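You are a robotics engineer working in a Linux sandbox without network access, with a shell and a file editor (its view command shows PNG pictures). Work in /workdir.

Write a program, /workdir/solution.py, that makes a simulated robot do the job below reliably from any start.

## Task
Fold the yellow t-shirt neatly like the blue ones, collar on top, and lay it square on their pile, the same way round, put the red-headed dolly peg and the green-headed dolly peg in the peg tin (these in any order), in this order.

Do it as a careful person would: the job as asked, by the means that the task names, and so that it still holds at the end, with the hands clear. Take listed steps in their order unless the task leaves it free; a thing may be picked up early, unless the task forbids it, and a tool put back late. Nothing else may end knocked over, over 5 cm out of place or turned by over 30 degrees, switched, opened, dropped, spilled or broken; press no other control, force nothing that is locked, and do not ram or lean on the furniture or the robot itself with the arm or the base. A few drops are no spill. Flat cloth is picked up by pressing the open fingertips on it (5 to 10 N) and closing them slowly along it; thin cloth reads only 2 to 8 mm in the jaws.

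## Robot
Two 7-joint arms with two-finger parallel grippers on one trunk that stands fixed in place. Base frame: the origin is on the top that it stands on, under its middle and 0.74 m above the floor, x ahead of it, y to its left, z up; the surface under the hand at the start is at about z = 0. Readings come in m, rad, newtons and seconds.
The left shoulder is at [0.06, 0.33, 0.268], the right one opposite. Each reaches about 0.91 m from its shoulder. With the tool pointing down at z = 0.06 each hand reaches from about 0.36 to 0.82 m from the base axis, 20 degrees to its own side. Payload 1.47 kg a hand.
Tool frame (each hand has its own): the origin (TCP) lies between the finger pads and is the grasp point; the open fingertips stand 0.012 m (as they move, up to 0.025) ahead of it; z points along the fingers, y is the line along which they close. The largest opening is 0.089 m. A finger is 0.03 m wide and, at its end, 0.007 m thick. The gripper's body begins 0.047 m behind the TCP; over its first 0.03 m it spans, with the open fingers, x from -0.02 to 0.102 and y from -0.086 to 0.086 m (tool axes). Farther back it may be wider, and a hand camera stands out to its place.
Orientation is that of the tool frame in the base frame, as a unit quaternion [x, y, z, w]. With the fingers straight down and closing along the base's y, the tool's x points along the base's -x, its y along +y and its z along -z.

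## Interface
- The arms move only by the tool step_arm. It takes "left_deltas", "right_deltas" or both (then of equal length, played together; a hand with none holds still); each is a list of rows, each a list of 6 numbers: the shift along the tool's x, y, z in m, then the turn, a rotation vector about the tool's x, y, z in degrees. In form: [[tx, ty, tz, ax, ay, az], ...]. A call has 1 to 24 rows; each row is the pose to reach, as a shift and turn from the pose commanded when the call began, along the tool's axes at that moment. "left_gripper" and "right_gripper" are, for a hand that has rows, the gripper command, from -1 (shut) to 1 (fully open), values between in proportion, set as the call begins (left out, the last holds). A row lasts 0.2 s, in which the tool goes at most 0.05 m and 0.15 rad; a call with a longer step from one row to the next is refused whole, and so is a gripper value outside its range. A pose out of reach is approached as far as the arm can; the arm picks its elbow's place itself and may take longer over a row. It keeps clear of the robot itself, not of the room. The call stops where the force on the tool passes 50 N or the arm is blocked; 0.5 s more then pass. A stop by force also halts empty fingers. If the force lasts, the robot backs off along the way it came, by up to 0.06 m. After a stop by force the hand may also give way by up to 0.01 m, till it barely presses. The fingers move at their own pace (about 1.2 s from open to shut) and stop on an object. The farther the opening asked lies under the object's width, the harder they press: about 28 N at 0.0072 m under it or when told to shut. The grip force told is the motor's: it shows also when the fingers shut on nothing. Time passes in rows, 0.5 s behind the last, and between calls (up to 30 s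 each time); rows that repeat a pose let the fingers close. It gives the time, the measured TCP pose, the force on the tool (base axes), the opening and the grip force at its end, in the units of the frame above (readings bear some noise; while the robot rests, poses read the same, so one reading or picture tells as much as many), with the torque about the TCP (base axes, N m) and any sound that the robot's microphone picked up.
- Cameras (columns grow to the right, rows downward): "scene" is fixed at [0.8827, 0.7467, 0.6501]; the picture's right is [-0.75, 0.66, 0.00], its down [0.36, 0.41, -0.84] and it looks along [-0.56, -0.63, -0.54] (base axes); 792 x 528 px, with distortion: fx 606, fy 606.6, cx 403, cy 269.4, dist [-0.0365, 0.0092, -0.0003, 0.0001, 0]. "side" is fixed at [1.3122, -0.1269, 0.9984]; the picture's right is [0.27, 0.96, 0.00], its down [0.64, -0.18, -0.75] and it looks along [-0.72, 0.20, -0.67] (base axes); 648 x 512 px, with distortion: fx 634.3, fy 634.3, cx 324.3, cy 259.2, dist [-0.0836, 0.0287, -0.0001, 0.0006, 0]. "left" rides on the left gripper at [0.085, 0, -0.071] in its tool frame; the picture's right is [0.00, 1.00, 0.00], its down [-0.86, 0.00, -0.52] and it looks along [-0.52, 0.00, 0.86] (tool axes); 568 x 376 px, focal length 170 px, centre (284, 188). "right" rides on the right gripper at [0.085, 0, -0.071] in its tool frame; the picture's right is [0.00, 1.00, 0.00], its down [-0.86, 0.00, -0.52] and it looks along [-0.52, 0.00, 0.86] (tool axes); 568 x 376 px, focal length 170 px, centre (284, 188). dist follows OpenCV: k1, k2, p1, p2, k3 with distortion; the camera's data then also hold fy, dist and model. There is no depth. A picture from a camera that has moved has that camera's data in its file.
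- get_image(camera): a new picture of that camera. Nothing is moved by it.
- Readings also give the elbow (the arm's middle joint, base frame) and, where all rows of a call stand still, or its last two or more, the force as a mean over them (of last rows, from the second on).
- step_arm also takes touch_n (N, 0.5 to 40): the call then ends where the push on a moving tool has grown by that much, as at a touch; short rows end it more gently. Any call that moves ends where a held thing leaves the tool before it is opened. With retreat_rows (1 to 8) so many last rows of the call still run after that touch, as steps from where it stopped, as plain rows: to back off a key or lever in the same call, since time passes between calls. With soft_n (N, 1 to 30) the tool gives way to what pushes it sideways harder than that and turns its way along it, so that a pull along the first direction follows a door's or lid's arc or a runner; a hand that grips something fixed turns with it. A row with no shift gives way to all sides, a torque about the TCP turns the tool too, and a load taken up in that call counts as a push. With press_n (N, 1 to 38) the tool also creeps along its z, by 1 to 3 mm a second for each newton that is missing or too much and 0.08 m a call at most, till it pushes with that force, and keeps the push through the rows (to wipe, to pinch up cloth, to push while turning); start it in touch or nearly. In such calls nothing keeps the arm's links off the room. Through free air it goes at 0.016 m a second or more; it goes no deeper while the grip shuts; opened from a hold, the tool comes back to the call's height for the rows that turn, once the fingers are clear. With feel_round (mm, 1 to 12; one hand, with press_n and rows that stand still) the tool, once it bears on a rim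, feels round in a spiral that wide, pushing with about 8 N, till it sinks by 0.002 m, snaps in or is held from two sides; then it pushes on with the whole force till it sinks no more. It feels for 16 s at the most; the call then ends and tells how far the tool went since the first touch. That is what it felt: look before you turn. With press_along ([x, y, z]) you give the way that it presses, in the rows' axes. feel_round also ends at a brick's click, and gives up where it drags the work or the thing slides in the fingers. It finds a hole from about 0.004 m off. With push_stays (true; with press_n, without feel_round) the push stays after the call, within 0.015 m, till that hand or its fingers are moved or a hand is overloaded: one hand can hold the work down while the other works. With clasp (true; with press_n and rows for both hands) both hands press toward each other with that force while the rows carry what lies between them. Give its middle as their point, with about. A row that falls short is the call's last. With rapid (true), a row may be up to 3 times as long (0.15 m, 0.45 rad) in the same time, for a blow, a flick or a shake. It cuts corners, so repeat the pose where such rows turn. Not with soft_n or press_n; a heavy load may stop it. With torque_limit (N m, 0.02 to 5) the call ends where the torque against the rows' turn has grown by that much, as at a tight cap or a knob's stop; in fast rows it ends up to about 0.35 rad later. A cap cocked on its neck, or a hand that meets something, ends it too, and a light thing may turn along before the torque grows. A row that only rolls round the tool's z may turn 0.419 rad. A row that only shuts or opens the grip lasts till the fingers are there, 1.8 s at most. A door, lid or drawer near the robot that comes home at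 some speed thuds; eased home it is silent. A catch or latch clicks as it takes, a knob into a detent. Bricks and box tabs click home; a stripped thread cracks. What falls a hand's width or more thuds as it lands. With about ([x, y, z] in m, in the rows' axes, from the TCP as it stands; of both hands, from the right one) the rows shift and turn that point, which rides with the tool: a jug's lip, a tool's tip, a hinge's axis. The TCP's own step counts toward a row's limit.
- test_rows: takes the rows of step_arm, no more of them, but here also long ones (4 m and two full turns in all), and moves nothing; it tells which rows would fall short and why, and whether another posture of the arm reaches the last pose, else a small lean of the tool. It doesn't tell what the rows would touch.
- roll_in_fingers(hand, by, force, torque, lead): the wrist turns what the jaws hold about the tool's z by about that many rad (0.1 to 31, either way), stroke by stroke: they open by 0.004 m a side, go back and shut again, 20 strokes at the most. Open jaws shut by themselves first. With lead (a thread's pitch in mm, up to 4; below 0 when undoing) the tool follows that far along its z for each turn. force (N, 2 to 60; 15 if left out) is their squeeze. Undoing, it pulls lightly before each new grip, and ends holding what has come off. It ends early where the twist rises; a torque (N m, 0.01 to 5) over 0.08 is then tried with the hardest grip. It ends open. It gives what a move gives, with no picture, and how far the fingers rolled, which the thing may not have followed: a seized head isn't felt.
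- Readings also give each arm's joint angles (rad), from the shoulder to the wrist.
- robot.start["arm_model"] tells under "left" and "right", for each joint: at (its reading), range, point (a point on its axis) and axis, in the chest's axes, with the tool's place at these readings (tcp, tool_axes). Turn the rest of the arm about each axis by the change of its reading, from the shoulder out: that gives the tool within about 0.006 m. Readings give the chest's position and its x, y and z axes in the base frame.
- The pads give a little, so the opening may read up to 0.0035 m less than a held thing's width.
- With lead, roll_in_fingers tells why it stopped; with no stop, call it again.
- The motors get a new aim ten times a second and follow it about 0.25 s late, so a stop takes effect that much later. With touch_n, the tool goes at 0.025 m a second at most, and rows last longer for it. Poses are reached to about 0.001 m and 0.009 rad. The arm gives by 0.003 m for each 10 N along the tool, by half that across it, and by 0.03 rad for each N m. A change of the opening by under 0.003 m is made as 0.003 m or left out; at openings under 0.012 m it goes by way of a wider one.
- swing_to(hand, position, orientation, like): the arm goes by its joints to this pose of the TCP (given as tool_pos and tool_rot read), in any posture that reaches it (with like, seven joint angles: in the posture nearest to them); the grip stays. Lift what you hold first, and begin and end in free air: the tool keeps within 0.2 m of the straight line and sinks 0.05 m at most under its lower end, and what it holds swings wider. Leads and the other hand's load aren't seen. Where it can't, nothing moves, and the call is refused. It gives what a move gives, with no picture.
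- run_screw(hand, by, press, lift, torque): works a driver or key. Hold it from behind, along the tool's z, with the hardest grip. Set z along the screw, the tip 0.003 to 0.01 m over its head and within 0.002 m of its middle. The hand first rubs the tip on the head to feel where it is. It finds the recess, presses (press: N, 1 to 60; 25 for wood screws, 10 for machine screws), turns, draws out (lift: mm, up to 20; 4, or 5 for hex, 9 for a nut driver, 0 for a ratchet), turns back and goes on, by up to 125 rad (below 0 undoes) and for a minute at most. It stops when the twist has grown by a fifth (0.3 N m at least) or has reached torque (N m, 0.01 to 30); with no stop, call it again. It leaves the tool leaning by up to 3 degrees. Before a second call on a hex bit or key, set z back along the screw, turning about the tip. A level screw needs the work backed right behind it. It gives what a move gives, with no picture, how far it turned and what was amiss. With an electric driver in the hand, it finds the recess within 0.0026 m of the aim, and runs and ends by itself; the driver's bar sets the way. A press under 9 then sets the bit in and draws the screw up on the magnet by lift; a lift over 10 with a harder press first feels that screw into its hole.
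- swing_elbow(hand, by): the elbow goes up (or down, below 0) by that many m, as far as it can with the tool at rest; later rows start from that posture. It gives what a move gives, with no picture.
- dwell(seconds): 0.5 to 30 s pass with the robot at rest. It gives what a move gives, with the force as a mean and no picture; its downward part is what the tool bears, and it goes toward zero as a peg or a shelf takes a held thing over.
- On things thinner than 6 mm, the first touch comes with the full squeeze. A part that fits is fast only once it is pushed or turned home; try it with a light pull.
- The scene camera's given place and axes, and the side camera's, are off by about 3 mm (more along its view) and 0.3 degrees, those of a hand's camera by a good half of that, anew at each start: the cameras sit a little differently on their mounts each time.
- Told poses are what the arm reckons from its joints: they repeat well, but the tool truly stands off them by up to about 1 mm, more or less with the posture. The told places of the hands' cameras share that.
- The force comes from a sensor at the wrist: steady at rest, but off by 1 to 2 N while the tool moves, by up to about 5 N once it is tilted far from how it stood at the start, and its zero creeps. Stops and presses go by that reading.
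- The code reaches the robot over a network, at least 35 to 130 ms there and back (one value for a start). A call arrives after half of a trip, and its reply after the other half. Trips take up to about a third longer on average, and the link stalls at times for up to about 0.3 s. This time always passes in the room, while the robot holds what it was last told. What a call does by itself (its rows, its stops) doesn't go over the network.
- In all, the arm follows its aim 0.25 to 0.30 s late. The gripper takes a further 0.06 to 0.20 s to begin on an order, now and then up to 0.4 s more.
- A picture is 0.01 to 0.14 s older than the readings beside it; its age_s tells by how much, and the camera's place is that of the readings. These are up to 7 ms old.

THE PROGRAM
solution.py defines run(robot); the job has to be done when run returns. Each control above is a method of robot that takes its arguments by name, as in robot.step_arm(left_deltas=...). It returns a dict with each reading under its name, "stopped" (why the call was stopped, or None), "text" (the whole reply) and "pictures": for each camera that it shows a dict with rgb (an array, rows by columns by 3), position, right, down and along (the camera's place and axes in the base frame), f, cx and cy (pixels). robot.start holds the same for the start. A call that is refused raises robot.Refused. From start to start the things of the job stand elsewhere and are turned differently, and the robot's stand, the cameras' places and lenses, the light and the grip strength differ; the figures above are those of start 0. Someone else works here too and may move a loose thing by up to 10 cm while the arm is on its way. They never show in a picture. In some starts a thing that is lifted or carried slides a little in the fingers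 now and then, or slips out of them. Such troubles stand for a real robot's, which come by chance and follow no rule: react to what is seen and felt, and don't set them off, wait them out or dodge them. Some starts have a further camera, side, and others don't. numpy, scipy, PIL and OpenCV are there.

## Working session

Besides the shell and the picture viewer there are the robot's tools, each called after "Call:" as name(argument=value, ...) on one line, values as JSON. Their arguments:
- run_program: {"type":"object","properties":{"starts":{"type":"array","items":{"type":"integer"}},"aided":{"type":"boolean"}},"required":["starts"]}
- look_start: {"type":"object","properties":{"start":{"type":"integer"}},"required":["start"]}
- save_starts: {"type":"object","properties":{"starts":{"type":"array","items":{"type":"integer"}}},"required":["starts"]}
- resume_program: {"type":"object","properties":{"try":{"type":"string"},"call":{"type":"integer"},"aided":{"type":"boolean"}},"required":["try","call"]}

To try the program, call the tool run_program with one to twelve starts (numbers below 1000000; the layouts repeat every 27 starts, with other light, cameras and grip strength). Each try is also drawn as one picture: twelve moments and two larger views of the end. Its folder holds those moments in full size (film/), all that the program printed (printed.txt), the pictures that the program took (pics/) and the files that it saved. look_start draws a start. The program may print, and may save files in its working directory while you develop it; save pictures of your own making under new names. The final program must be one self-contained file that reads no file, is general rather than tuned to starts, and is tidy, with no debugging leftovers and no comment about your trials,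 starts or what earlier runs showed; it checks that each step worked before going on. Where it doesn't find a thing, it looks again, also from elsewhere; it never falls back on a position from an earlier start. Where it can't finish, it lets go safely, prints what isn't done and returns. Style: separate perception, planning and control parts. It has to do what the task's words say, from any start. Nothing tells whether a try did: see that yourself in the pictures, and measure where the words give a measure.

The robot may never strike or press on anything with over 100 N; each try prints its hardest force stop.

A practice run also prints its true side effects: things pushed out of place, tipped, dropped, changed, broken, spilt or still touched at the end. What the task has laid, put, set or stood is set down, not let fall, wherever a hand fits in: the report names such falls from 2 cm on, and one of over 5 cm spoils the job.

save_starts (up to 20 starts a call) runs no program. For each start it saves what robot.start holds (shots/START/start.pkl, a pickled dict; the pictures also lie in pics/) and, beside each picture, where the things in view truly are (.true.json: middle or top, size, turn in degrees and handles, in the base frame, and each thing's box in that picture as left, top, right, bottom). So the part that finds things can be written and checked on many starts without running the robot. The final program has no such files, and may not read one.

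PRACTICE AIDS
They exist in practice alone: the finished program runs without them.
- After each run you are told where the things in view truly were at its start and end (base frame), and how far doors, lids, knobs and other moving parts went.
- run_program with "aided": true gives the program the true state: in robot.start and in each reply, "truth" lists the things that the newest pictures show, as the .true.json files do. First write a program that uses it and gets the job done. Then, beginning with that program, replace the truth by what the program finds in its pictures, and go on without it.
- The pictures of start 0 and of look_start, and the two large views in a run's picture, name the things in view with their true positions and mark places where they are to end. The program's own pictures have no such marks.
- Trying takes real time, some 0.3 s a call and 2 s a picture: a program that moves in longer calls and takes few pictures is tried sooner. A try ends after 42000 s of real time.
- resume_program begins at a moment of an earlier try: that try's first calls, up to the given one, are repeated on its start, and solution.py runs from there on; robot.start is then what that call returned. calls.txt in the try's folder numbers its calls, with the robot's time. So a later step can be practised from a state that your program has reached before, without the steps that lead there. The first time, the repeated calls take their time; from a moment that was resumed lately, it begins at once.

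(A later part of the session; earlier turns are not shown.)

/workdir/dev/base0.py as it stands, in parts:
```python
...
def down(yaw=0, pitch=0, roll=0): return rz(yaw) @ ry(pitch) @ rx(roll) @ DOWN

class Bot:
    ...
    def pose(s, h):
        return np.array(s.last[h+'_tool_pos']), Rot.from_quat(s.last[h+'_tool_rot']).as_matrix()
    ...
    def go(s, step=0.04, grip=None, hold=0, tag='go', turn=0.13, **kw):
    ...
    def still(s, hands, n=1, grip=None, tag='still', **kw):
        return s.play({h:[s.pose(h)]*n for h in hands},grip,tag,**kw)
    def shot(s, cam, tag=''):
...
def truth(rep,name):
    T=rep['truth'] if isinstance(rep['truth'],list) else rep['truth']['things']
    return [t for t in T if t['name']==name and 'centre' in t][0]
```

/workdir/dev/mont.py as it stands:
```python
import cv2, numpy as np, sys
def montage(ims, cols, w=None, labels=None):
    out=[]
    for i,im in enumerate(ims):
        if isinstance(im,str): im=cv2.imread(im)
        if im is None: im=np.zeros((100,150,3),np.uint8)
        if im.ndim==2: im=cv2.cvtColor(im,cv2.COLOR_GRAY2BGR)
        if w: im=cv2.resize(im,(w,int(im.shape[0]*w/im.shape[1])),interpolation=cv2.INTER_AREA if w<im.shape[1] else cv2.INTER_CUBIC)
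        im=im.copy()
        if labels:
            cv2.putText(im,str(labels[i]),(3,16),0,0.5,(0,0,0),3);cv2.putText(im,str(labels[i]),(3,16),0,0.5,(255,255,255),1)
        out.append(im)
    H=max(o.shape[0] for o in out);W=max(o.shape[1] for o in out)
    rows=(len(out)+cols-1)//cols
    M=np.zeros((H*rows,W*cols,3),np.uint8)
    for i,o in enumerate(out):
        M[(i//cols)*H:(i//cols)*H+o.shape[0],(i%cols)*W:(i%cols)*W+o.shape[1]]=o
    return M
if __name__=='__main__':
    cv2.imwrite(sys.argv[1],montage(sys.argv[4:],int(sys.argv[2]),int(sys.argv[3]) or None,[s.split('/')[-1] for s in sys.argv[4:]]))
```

Call:
run_program(starts=[0], aided=true)

```text
start 0: the program ran to its end; ended at 17 s after 14 calls; force stops 0; side effects: child tee is still touched; picture: runs/003_start0/film.png
truly, at the start (base frame, m): yellow t-shirt middle [0.316, -0.126, 0.032], its own corners (two of the hem, then the upper outer ends) [[0.299, -0.049, 0.001], [0.318, -0.119, 0.001], [0.225, -0.19, 0.001], [0.384, -0.06, 0.001]], the middle of its top edge [0.306, -0.213, 0.005], 21% lying open; red-headed dolly peg middle [0.562, 0.356, 0.016], turned 39.0 degrees; peg tin top [0.442, 0.305, 0.012], turned 90.0 degrees; green-headed dolly peg middle [0.612, 0.286, 0.016], turned 4.0 degrees; folded blue t-shirt middle [0.519, 0.51, 0.039], turned 91.0 degrees; folded blue t-shirt middle [0.52, 0.518, 0.018], turned 89.0 degrees; linen board middle [0.52, 0.515, 0.004], turned 90.0 degrees; peg tin middle [0.442, 0.305, 0.031], turned 90.0 degrees; peg board middle [0.52, 0.305, 0.004], turned 90.0 degrees
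truly, at the end (base frame, m): yellow t-shirt middle [0.384, -0.094, 0.451], its own corners (two of the hem, then the upper outer ends) [[0.353, -0.046, 0.37], [0.339, -0.098, 0.326], [0.423, -0.137, 0.291], [0.407, -0.043, 0.491]], the middle of its top edge [0.396, -0.084, 0.352], 12% lying open; red-headed dolly peg middle [0.562, 0.356, 0.016], turned 39.0 degrees; peg tin top [0.442, 0.305, 0.012], turned 90.0 degrees; green-headed dolly peg middle [0.612, 0.286, 0.016], turned 4.0 degrees; peg tin middle [0.442, 0.305, 0.031], turned 90.0 degrees; peg board middle [0.52, 0.305, 0.004], turned 90.0 degrees; folded blue t-shirt middle [0.519, 0.51, 0.039], turned 91.0 degrees; folded blue t-shirt middle [0.52, 0.518, 0.018], turned 89.0 degrees; linen board middle [0.52, 0.515, 0.004], turned 90.0 degrees
right_wrist_torque: [-0.05, 0.1, 0.03]
right_width: 0.0037
right_gripper_force: 27.6
right_joint angles: [0.475, 0.173, 0.211, 2.471, -0.079, 0.51, -1.957]
right_elbow: [0.1449, -0.2741, 0.5479]
right joints allow a turn about the tool's z of: [5.236, -1.745]
chest position: [0.0, -0.0, 0.268]
chest axes: [[1.0, 0.0, 0.0001], [0.0, 1.0, 0.0], [-0.0001, 0.0, 1.0]]
   truth {'name': 'yellow t-shirt', 'centre': [0.324, -0.112, 0.022], 'corners': [[0.219, -0.201, 0.005], [0.327, -0.226, 0.005], [0.407, -0.036, 0.005], [0.31, -0.016, 0.012]], 'top_z': 0.07, 'own_corners': [[0.298, -0.046, 0.001], [0.317, -0.116, 0.002], [0.23, -0.193, 0.001], [0.388, -0.055, 0.001]], 'lies_open': 0.2, 'neck': [0.311, -0.212, 0.006]}
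   [148s] shot 4 right 
[221s t=14.2] go l:[0.45  0.35  0.299] F[ 0.   0.2 -0.5] w0.0887 r:[ 0.394 -0.099  0.579] F[ 0.2 -0.3 -0.6] w0.0037 
   truth {'name': 'yellow t-shirt', 'centre': [0.384, -0.094, 0.451], 'corners': [[0.301, -0.038, 0.392], [0.411, -0.167, 0.417], [0.474, -0.139, 0.372], [0.382, -0.019, 0.511]], 'top_z': 0.575, 'own_corners': [[0.352, -0.045, 0.37], [0.337, -0.097, 0.325], [0.422, -0.136, 0.29], [0.407, -0.043, 0.49]], 'lies_open': 0.12, 'neck': [0.395, -0.083, 0.351]}
   [225s] shot 5 scene 
   truth {'name': 'yellow t-shirt', 'centre': [0.383, -0.094, 0.451], 'corners': [[0.3, -0.04, 0.392], [0.411, -0.167, 0.417], [0.474, -0.138, 0.372], [0.381, -0.019, 0.511]], 'top_z': 0.575, 'own_corners': [[0.351, -0.046, 0.37], [0.337, -0.098, 0.326], [0.421, -0.137, 0.29], [0.406, -0.043, 0.49]], 'lies_open': 0.12, 'neck': [0.395, -0.083, 0.351]}
   [229s] shot 6 side 
   truth {'name': 'yellow t-shirt', 'centre': [0.384, -0.095, 0.451], 'corners': [[0.301, -0.042, 0.392], [0.412, -0.167, 0.418], [0.476, -0.138, 0.374], [0.381, -0.019, 0.512]], 'top_z': 0.576, 'own_corners': [[0.352, -0.047, 0.37], [0.339, -0.099, 0.326], [0.424, -0.138, 0.291], [0.407, -0.043, 0.491]], 'lies_open': 0.12, 'neck': [0.396, -0.084, 0.352]}
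   [232s] shot 7 right 
[269s t=17.1] dwell l:[0.45  0.35  0.299] F[-0.1  0.1 -0.4] w0.0887 r:[ 0.394 -0.099  0.579] F[ 0.  -0.3 -0.7] w0.0037 
   truth {'name': 'yellow t-shirt', 'centre': [0.384, -0.094, 0.451], 'corners': [[0.302, -0.04, 0.392], [0.411, -0.167, 0.418], [0.475, -0.138, 0.373], [0.382, -0.019, 0.512]], 'top_z': 0.576, 'own_corners': [[0.353, -0.046, 0.37], [0.339, -0.098, 0.326], [0.423, -0.137, 0.291], [0.407, -0.043, 0.491]], 'lies_open': 0.12, 'neck': [0.396, -0.084, 0.352]}
   [272s] shot 8 side
```

```bash
cd /workdir; ls runs/003_start0 runs/003_start0/*/; cut -c1-260 runs/003_start0/printed.txt | grep -v truth; cat runs/003_start0/calls.txt | cut -c1-200
```

```text
runs/003_start0:
calls.txt
film
film.png
pics
printed.txt
solution.py

runs/003_start0/film/:
00_0s.png
01_0s.png
02_6s.png
03_6s.png
04_6s.png
05_14s.png
06_14s.png
07_14s.png
08_14s.png
09_14s.png
10_17s.png
11_17s.png

runs/003_start0/pics/:
000_left.json
000_left.png
000_right.json
000_right.png
000_scene.json
000_scene.png
000_side.json
000_side.png
002_left.json
002_left.png
003_right.json
003_right.png
005_right.json
005_right.png
009_right.json
009_right.png
012_scene.json
012_scene.png
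013_side.json
013_side.png
014_right.json
014_right.png
016_side.json
016_side.png
{'name': 'yellow t-shirt', 'centre': [0.316, -0.126, 0.032], 'corners': [[0.206, -0.192, 0.009], [0.287, -0.232, 0.002], [0.403, -0.041, 0.003], [0.35, -0.019, 0.004]], 'top_z': 0.111, 'own_corners': [[0.299, -0.049, 0.001], [0.318, -0.119, 0.001], [0.225, -0.
[4s t=1.7] go l:[0.5  0.51 0.15] F[0.1 0.1 0.2] w0.0887 r:[ 0.346 -0.126  0.22 ] F[-0.1 -0.1 -0.1] w0.0887 
t: 1.7
left_tool_pos: [0.5, 0.5097, 0.1503]
left_tool_rot: [0.0, 1.0, -0.001, 0.0]
left_contact_force: [0.1, 0.1, 0.2]
left_wrist_torque: [-0.02, -0.01, 0.01]
left_width: 0.0887
left_gripper_force: 0.1
left_joint angles: [-1.48, 0.258, 1.14, 2.135, -0.293, 0.92, 2.969]
left_elbow: [0.1159, 0.4209, 0.546]
right_tool_pos: [0.3457, -0.1263, 0.2204]
right_tool_rot: [0.001, 1.0, 0.001, 0.002]
right_contact_force: [-0.1, -0.1, -0.1]
right_wrist_torque: [0.01, 0.0, 0.0]
right_width: 0.0887
right_gripper_force: 0.1
right_joint angles: [0.489, -0.4, 0.12, 2.454, 0.052, 1.082, -2.566]
right_elbow: [-0.001, -0.3552, 0.5581]
left joints allow a turn about the tool's z of: [6.283, -0.175]
right joints allow a turn about the tool's z of: [6.283, -0.524]
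chest position: [0.0, -0.0, 0.268]
chest axes: [[1.0, -0.0001, 0.0], [0.0001, 1.0, 0.0], [0.0, 0.0, 1.0]]
dict_keys(['stopped', 'text', 't', 'left_tool_pos', 'left_tool_rot', 'left_contact_force', 'left_wrist_torque', 'left_width', 'left_gripper_force', 'left_joint angles', 'left_elbow', 'right_tool_pos', 'right_tool_rot', 'right_contact_force', 'right_wrist_torqu
   [5s] shot 1 left 
   [6s] shot 2 right 
[20s t=3.9] go l:[0.45  0.35  0.299] F[ 0.2  0.1 -0.5] w0.0887 r:[ 0.372 -0.071  0.059] F[-0.1 -0.6  0.5] w0.0440 
   [23s] shot 3 right 
[54s t=5.8] go l:[0.45  0.35  0.299] F[ 0.1  0.1 -0.2] w0.0887 r:[ 0.374 -0.07   0.04 ] F[ 0.1 -0.2  2.5] w0.0440 stopped in row 3 (right hand): the force on the tool changed by as much as was asked; the commanded pose now lies on the row's line, as far along 
t: 5.8
left_tool_pos: [0.4498, 0.35, 0.2991]
left_tool_rot: [0.0, 1.0, 0.0, 0.0]
left_contact_force: [0.1, 0.1, -0.2]
left_wrist_torque: [-0.01, 0.02, 0.01]
left_width: 0.0887
left_gripper_force: 0.0
left_joint angles: [-1.23, -0.581, 0.927, 2.119, 0.461, 1.415, 2.674]
left_elbow: [0.0551, 0.1891, 0.53]
right_tool_pos: [0.3735, -0.0697, 0.0399]
right_tool_rot: [0.215, 0.977, -0.004, -0.002]
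right_contact_force: [0.1, -0.2, 2.5]
right_wrist_torque: [-0.02, 0.04, 0.0]
right_width: 0.044
right_gripper_force: 0.0
right_joint angles: [0.476, 0.166, 0.211, 2.47, -0.073, 0.52, -1.96]
right_elbow: [0.1429, -0.2748, 0.549]
right joints allow a turn about the tool's z of: [5.236, -1.745]
chest position: [0.0, -0.0, 0.268]
chest axes: [[1.0, 0.0, 0.0], [0.0, 1.0, 0.0], [0.0, 0.0, 1.0]]
stopped in row 3 (right hand): the force on the tool changed by as much as was asked; the commanded pose now lies on the row's line, as far along as the tool got
[144s t=9.7] still l:[0.45  0.35  0.299] F[ 0.2  0.1 -0.3] w0.0887 r:[ 0.374 -0.07   0.037] F[-0.4 -1.9  6.9] w0.0037 
t: 9.7
left_tool_pos: [0.4498, 0.3499, 0.2992]
left_tool_rot: [0.0, 1.0, 0.0, 0.0]
left_contact_force: [0.2, 0.1, -0.3]
left_mean force: [0.15, 0.1, -0.34]
left_wrist_torque: [-0.02, 0.03, 0.01]
left_width: 0.0887
left_gripper_force: 0.1
left_joint angles: [-1.23, -0.581, 0.927, 2.119, 0.461, 1.415, 2.674]
left_elbow: [0.0551, 0.1891, 0.53]
right_tool_pos: [0.3737, -0.07, 0.0372]
right_tool_rot: [0.216, 0.976, -0.004, -0.002]
right_contact_force: [-0.4, -1.9, 6.9]
right_mean force: [-0.65, -1.68, 6.91]
right_wrist_torque: [-0.05, 0.1, 0.03]
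right_width: 0.0037
right_gripper_force: 27.6
right_joint angles: [0.475, 0.173, 0.211, 2.471, -0.079, 0.51, -1.957]
right_elbow: [0.1449, -0.2741, 0.5479]
right joints allow a turn about the tool's z of: [5.236, -1.745]
chest position: [0.0, -0.0, 0.268]
chest axes: [[1.0, 0.0, 0.0001], [0.0, 1.0, 0.0], [-0.0001, 0.0, 1.0]]
   [148s] shot 4 right 
[221s t=14.2] go l:[0.45  0.35  0.299] F[ 0.   0.2 -0.5] w0.0887 r:[ 0.394 -0.099  0.579] F[ 0.2 -0.3 -0.6] w0.0037 
   [225s] shot 5 scene 
   [229s] shot 6 side 
   [232s] shot 7 right 
[269s t=17.1] dwell l:[0.45  0.35  0.299] F[-0.1  0.1 -0.4] w0.0887 r:[ 0.394 -0.099  0.579] F[ 0.  -0.3 -0.7] w0.0037 
   [272s] shot 8 side 
1 1.7 s step_arm
2 1.8 s get_image
3 1.9 s get_image
4 3.9 s step_arm
5 4.0 s get_image
6 5.8 s step_arm
7 9.7 s step_arm
8 9.8 s get_image
9 14.2 s step_arm
10 14.3 s get_image
11 14.4 s get_image
12 14.5 s get_image
13 17.1 s dwell
14 17.2 s get_image
```

View /workdir/runs/003_start0/film.png

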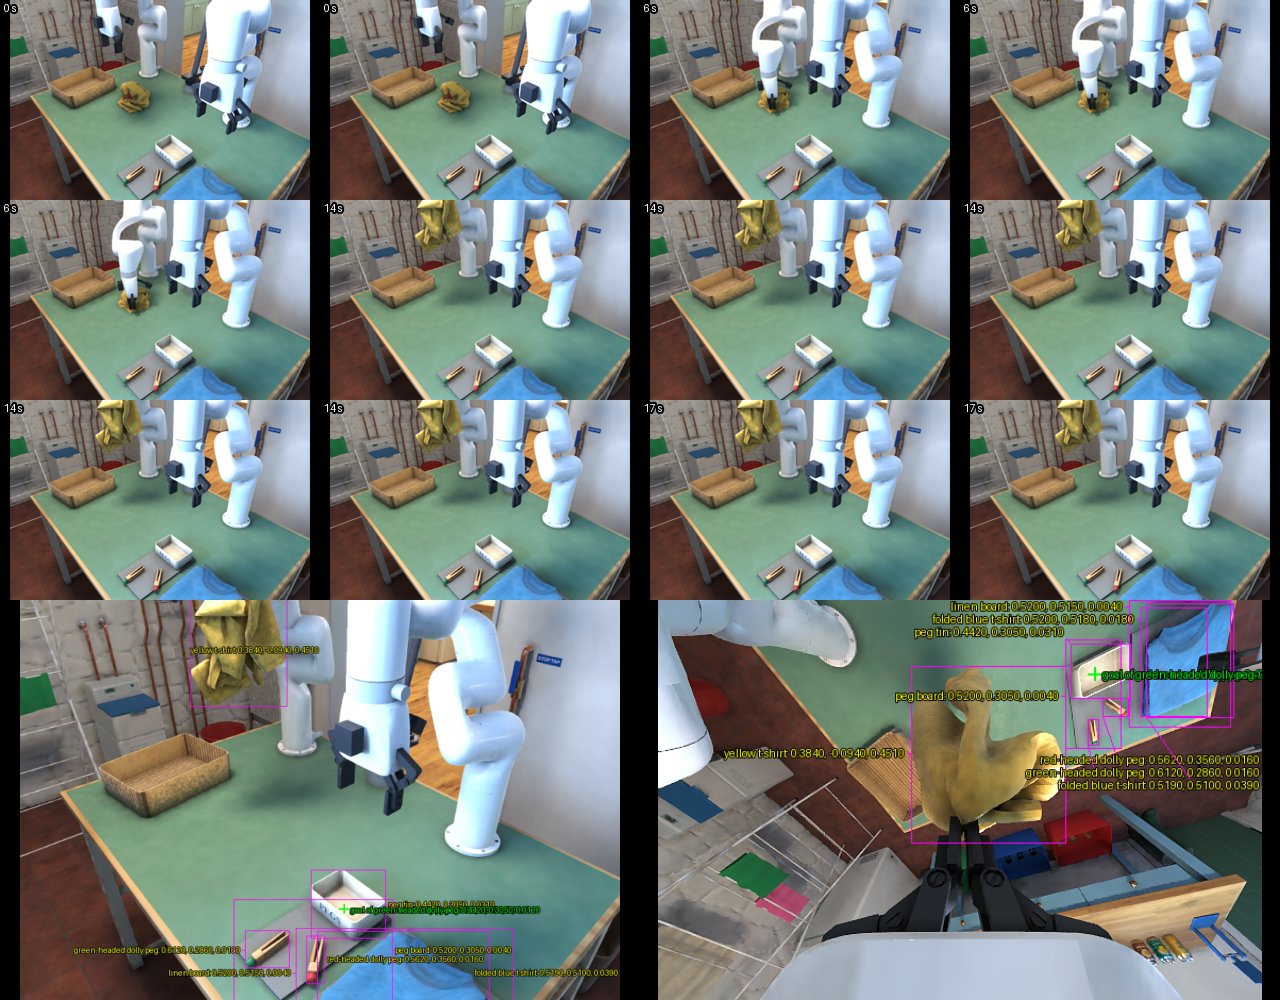

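```bash
cd /workdir; P=runs/003_start0/pics; python3 dev/mont.py tmp/a.png 2 900 $P/002_left.png $P/003_right.png $P/005_right.png $P/009_right.png $P/016_side.png $P/012_scene.png
```

```text
(no output)
```

View /workdir/tmp/a.png

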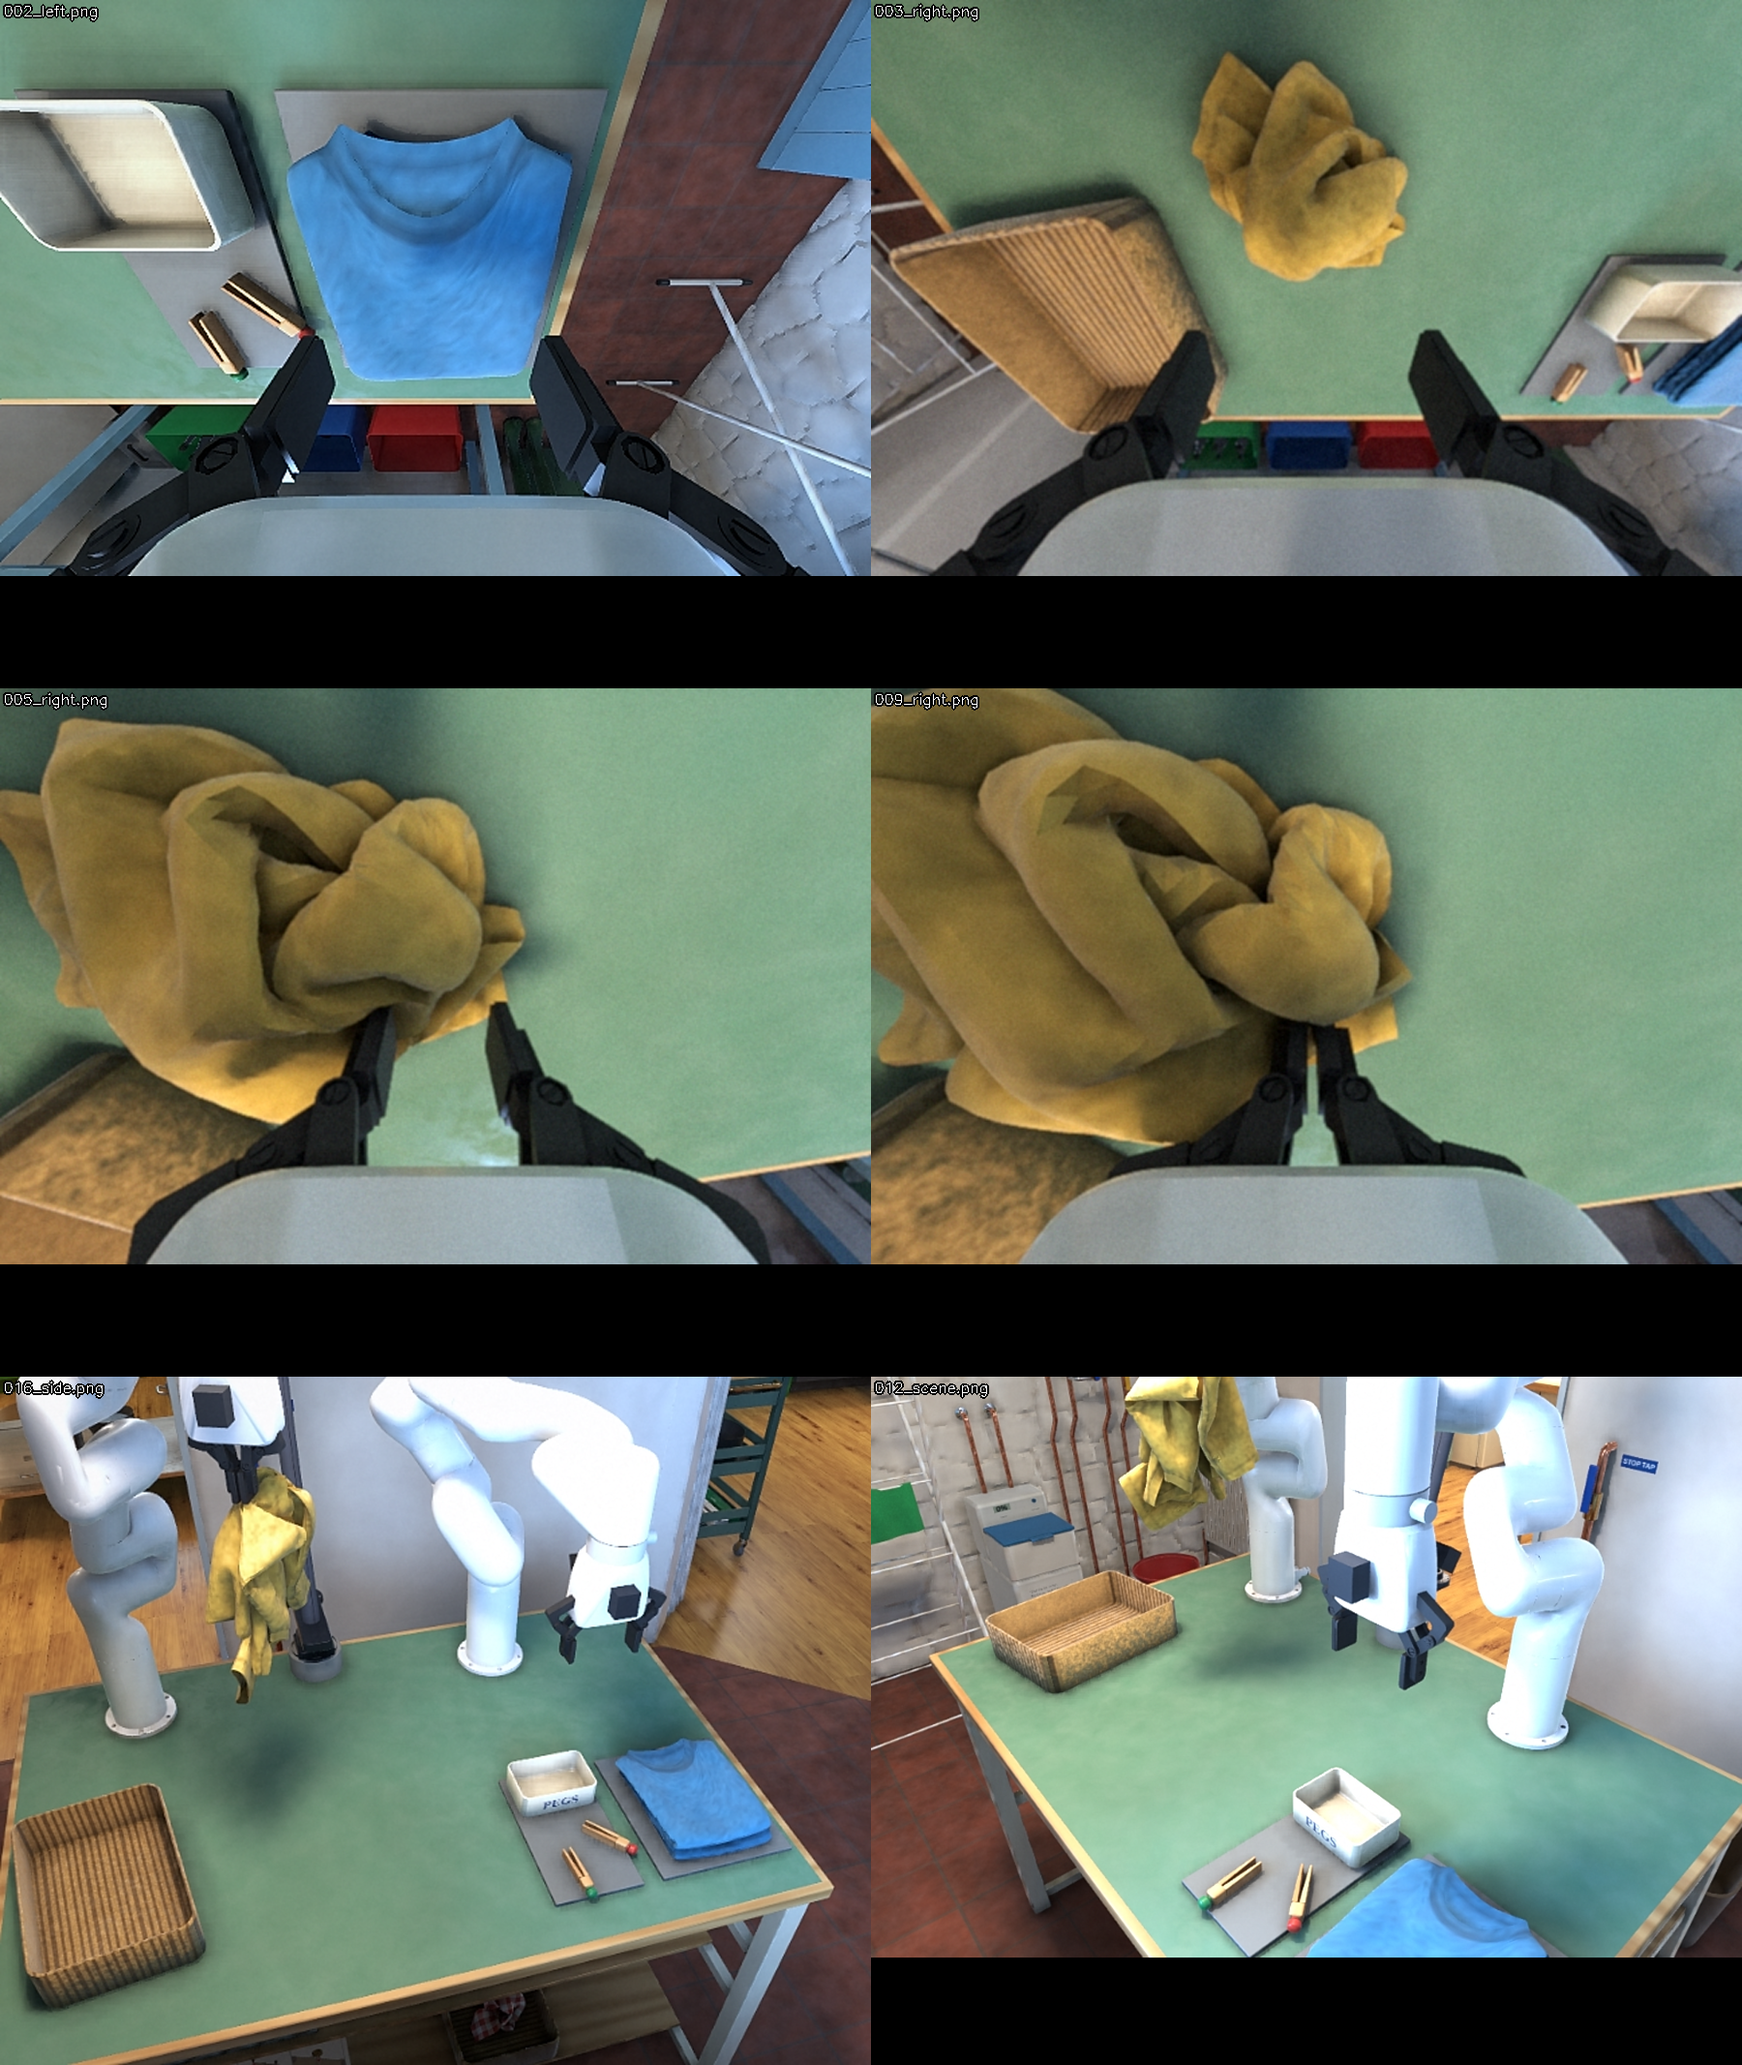

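```bash
cd /workdir
cat > dev/e2.py <<'E'
def run(robot):
    b=Bot(robot)
    y=truth(robot.start,'yellow t-shirt'); print(y)
    A=np.array(y['own_corners'][2]);B=np.array(y['own_corners'][3]); cen=np.array(y['centre'])
    def u(v): v=np.array([v[0],v[1],0.]); return v/np.linalg.norm(v)
    da,db=u(A-cen),u(B-cen)
    yawB=np.degrees(np.arctan2(db[1],db[0]))-180
    yawA=min(15,np.degrees(np.arctan2(-da[1],-da[0])))
    gA=A-0.018*da+np.array([0.008,0,0]); gB=B-0.015*db
    Z=np.array([0,0,1.])
    b.go(left=([gB[0]+0.1*db[0],gB[1]+0.1*db[1],0.25],down(yawB)),right=(gA+0.03*da+0.25*Z,down(yawA)),grip=-0.1,turn=0.14)
    b.go(left=[(gB+0.05*db+0.05*Z,None),(gB+0.035*Z,None)],right=[(gA+0.03*da+0.05*Z,None),(gA+0.035*Z,None)])
    b.still(['left','right'],3,press_n=7)
    b.shot('left');b.shot('right')
    b.still(['left','right'],4,grip=-1,press_n=7)
    b.shot('left');b.shot('right')
    m=np.array([0.42,cen[1]+0.03,0])
    b.go(left=[(gB+0.03*db+0.2*Z,None),(m+[0,0.18,0.5],down(-90))],right=[(gA+0.2*Z,None),(m+[0,-0.18,0.5],down(15))])
    b.shot('side')
    b.go(left=(m+[0,0.30,0.5],None),right=(m+[0,-0.30,0.5],None),step=0.01,touch_n=2.5)
    b.shot('side');b.shot('scene')
    pl,_=b.pose('left');pr,_=b.pose('right')
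    def at(x,z): return dict(left=[([x,pl[1]-0.005,z],None)],right=[([x,pr[1]+0.005,z],None)])
    W=[at(0.2,0.45),at(0.25,0.3),at(0.45,0.10),at(0.62,0.04)]
    b.go(left=sum([w['left'] for w in W],[]),right=sum([w['right'] for w in W],[]))
    b.still(['left','right'],3,grip=0)
    b.go(left=([0.45,0.2,0.4],None),right=([0.35,cen[1],0.42],down(0)),grip=1)
    b.shot('side');b.shot('scene');b.shot('right')
E
cat dev/base0.py dev/e2.py > solution.py
```

```text
(no output)
```

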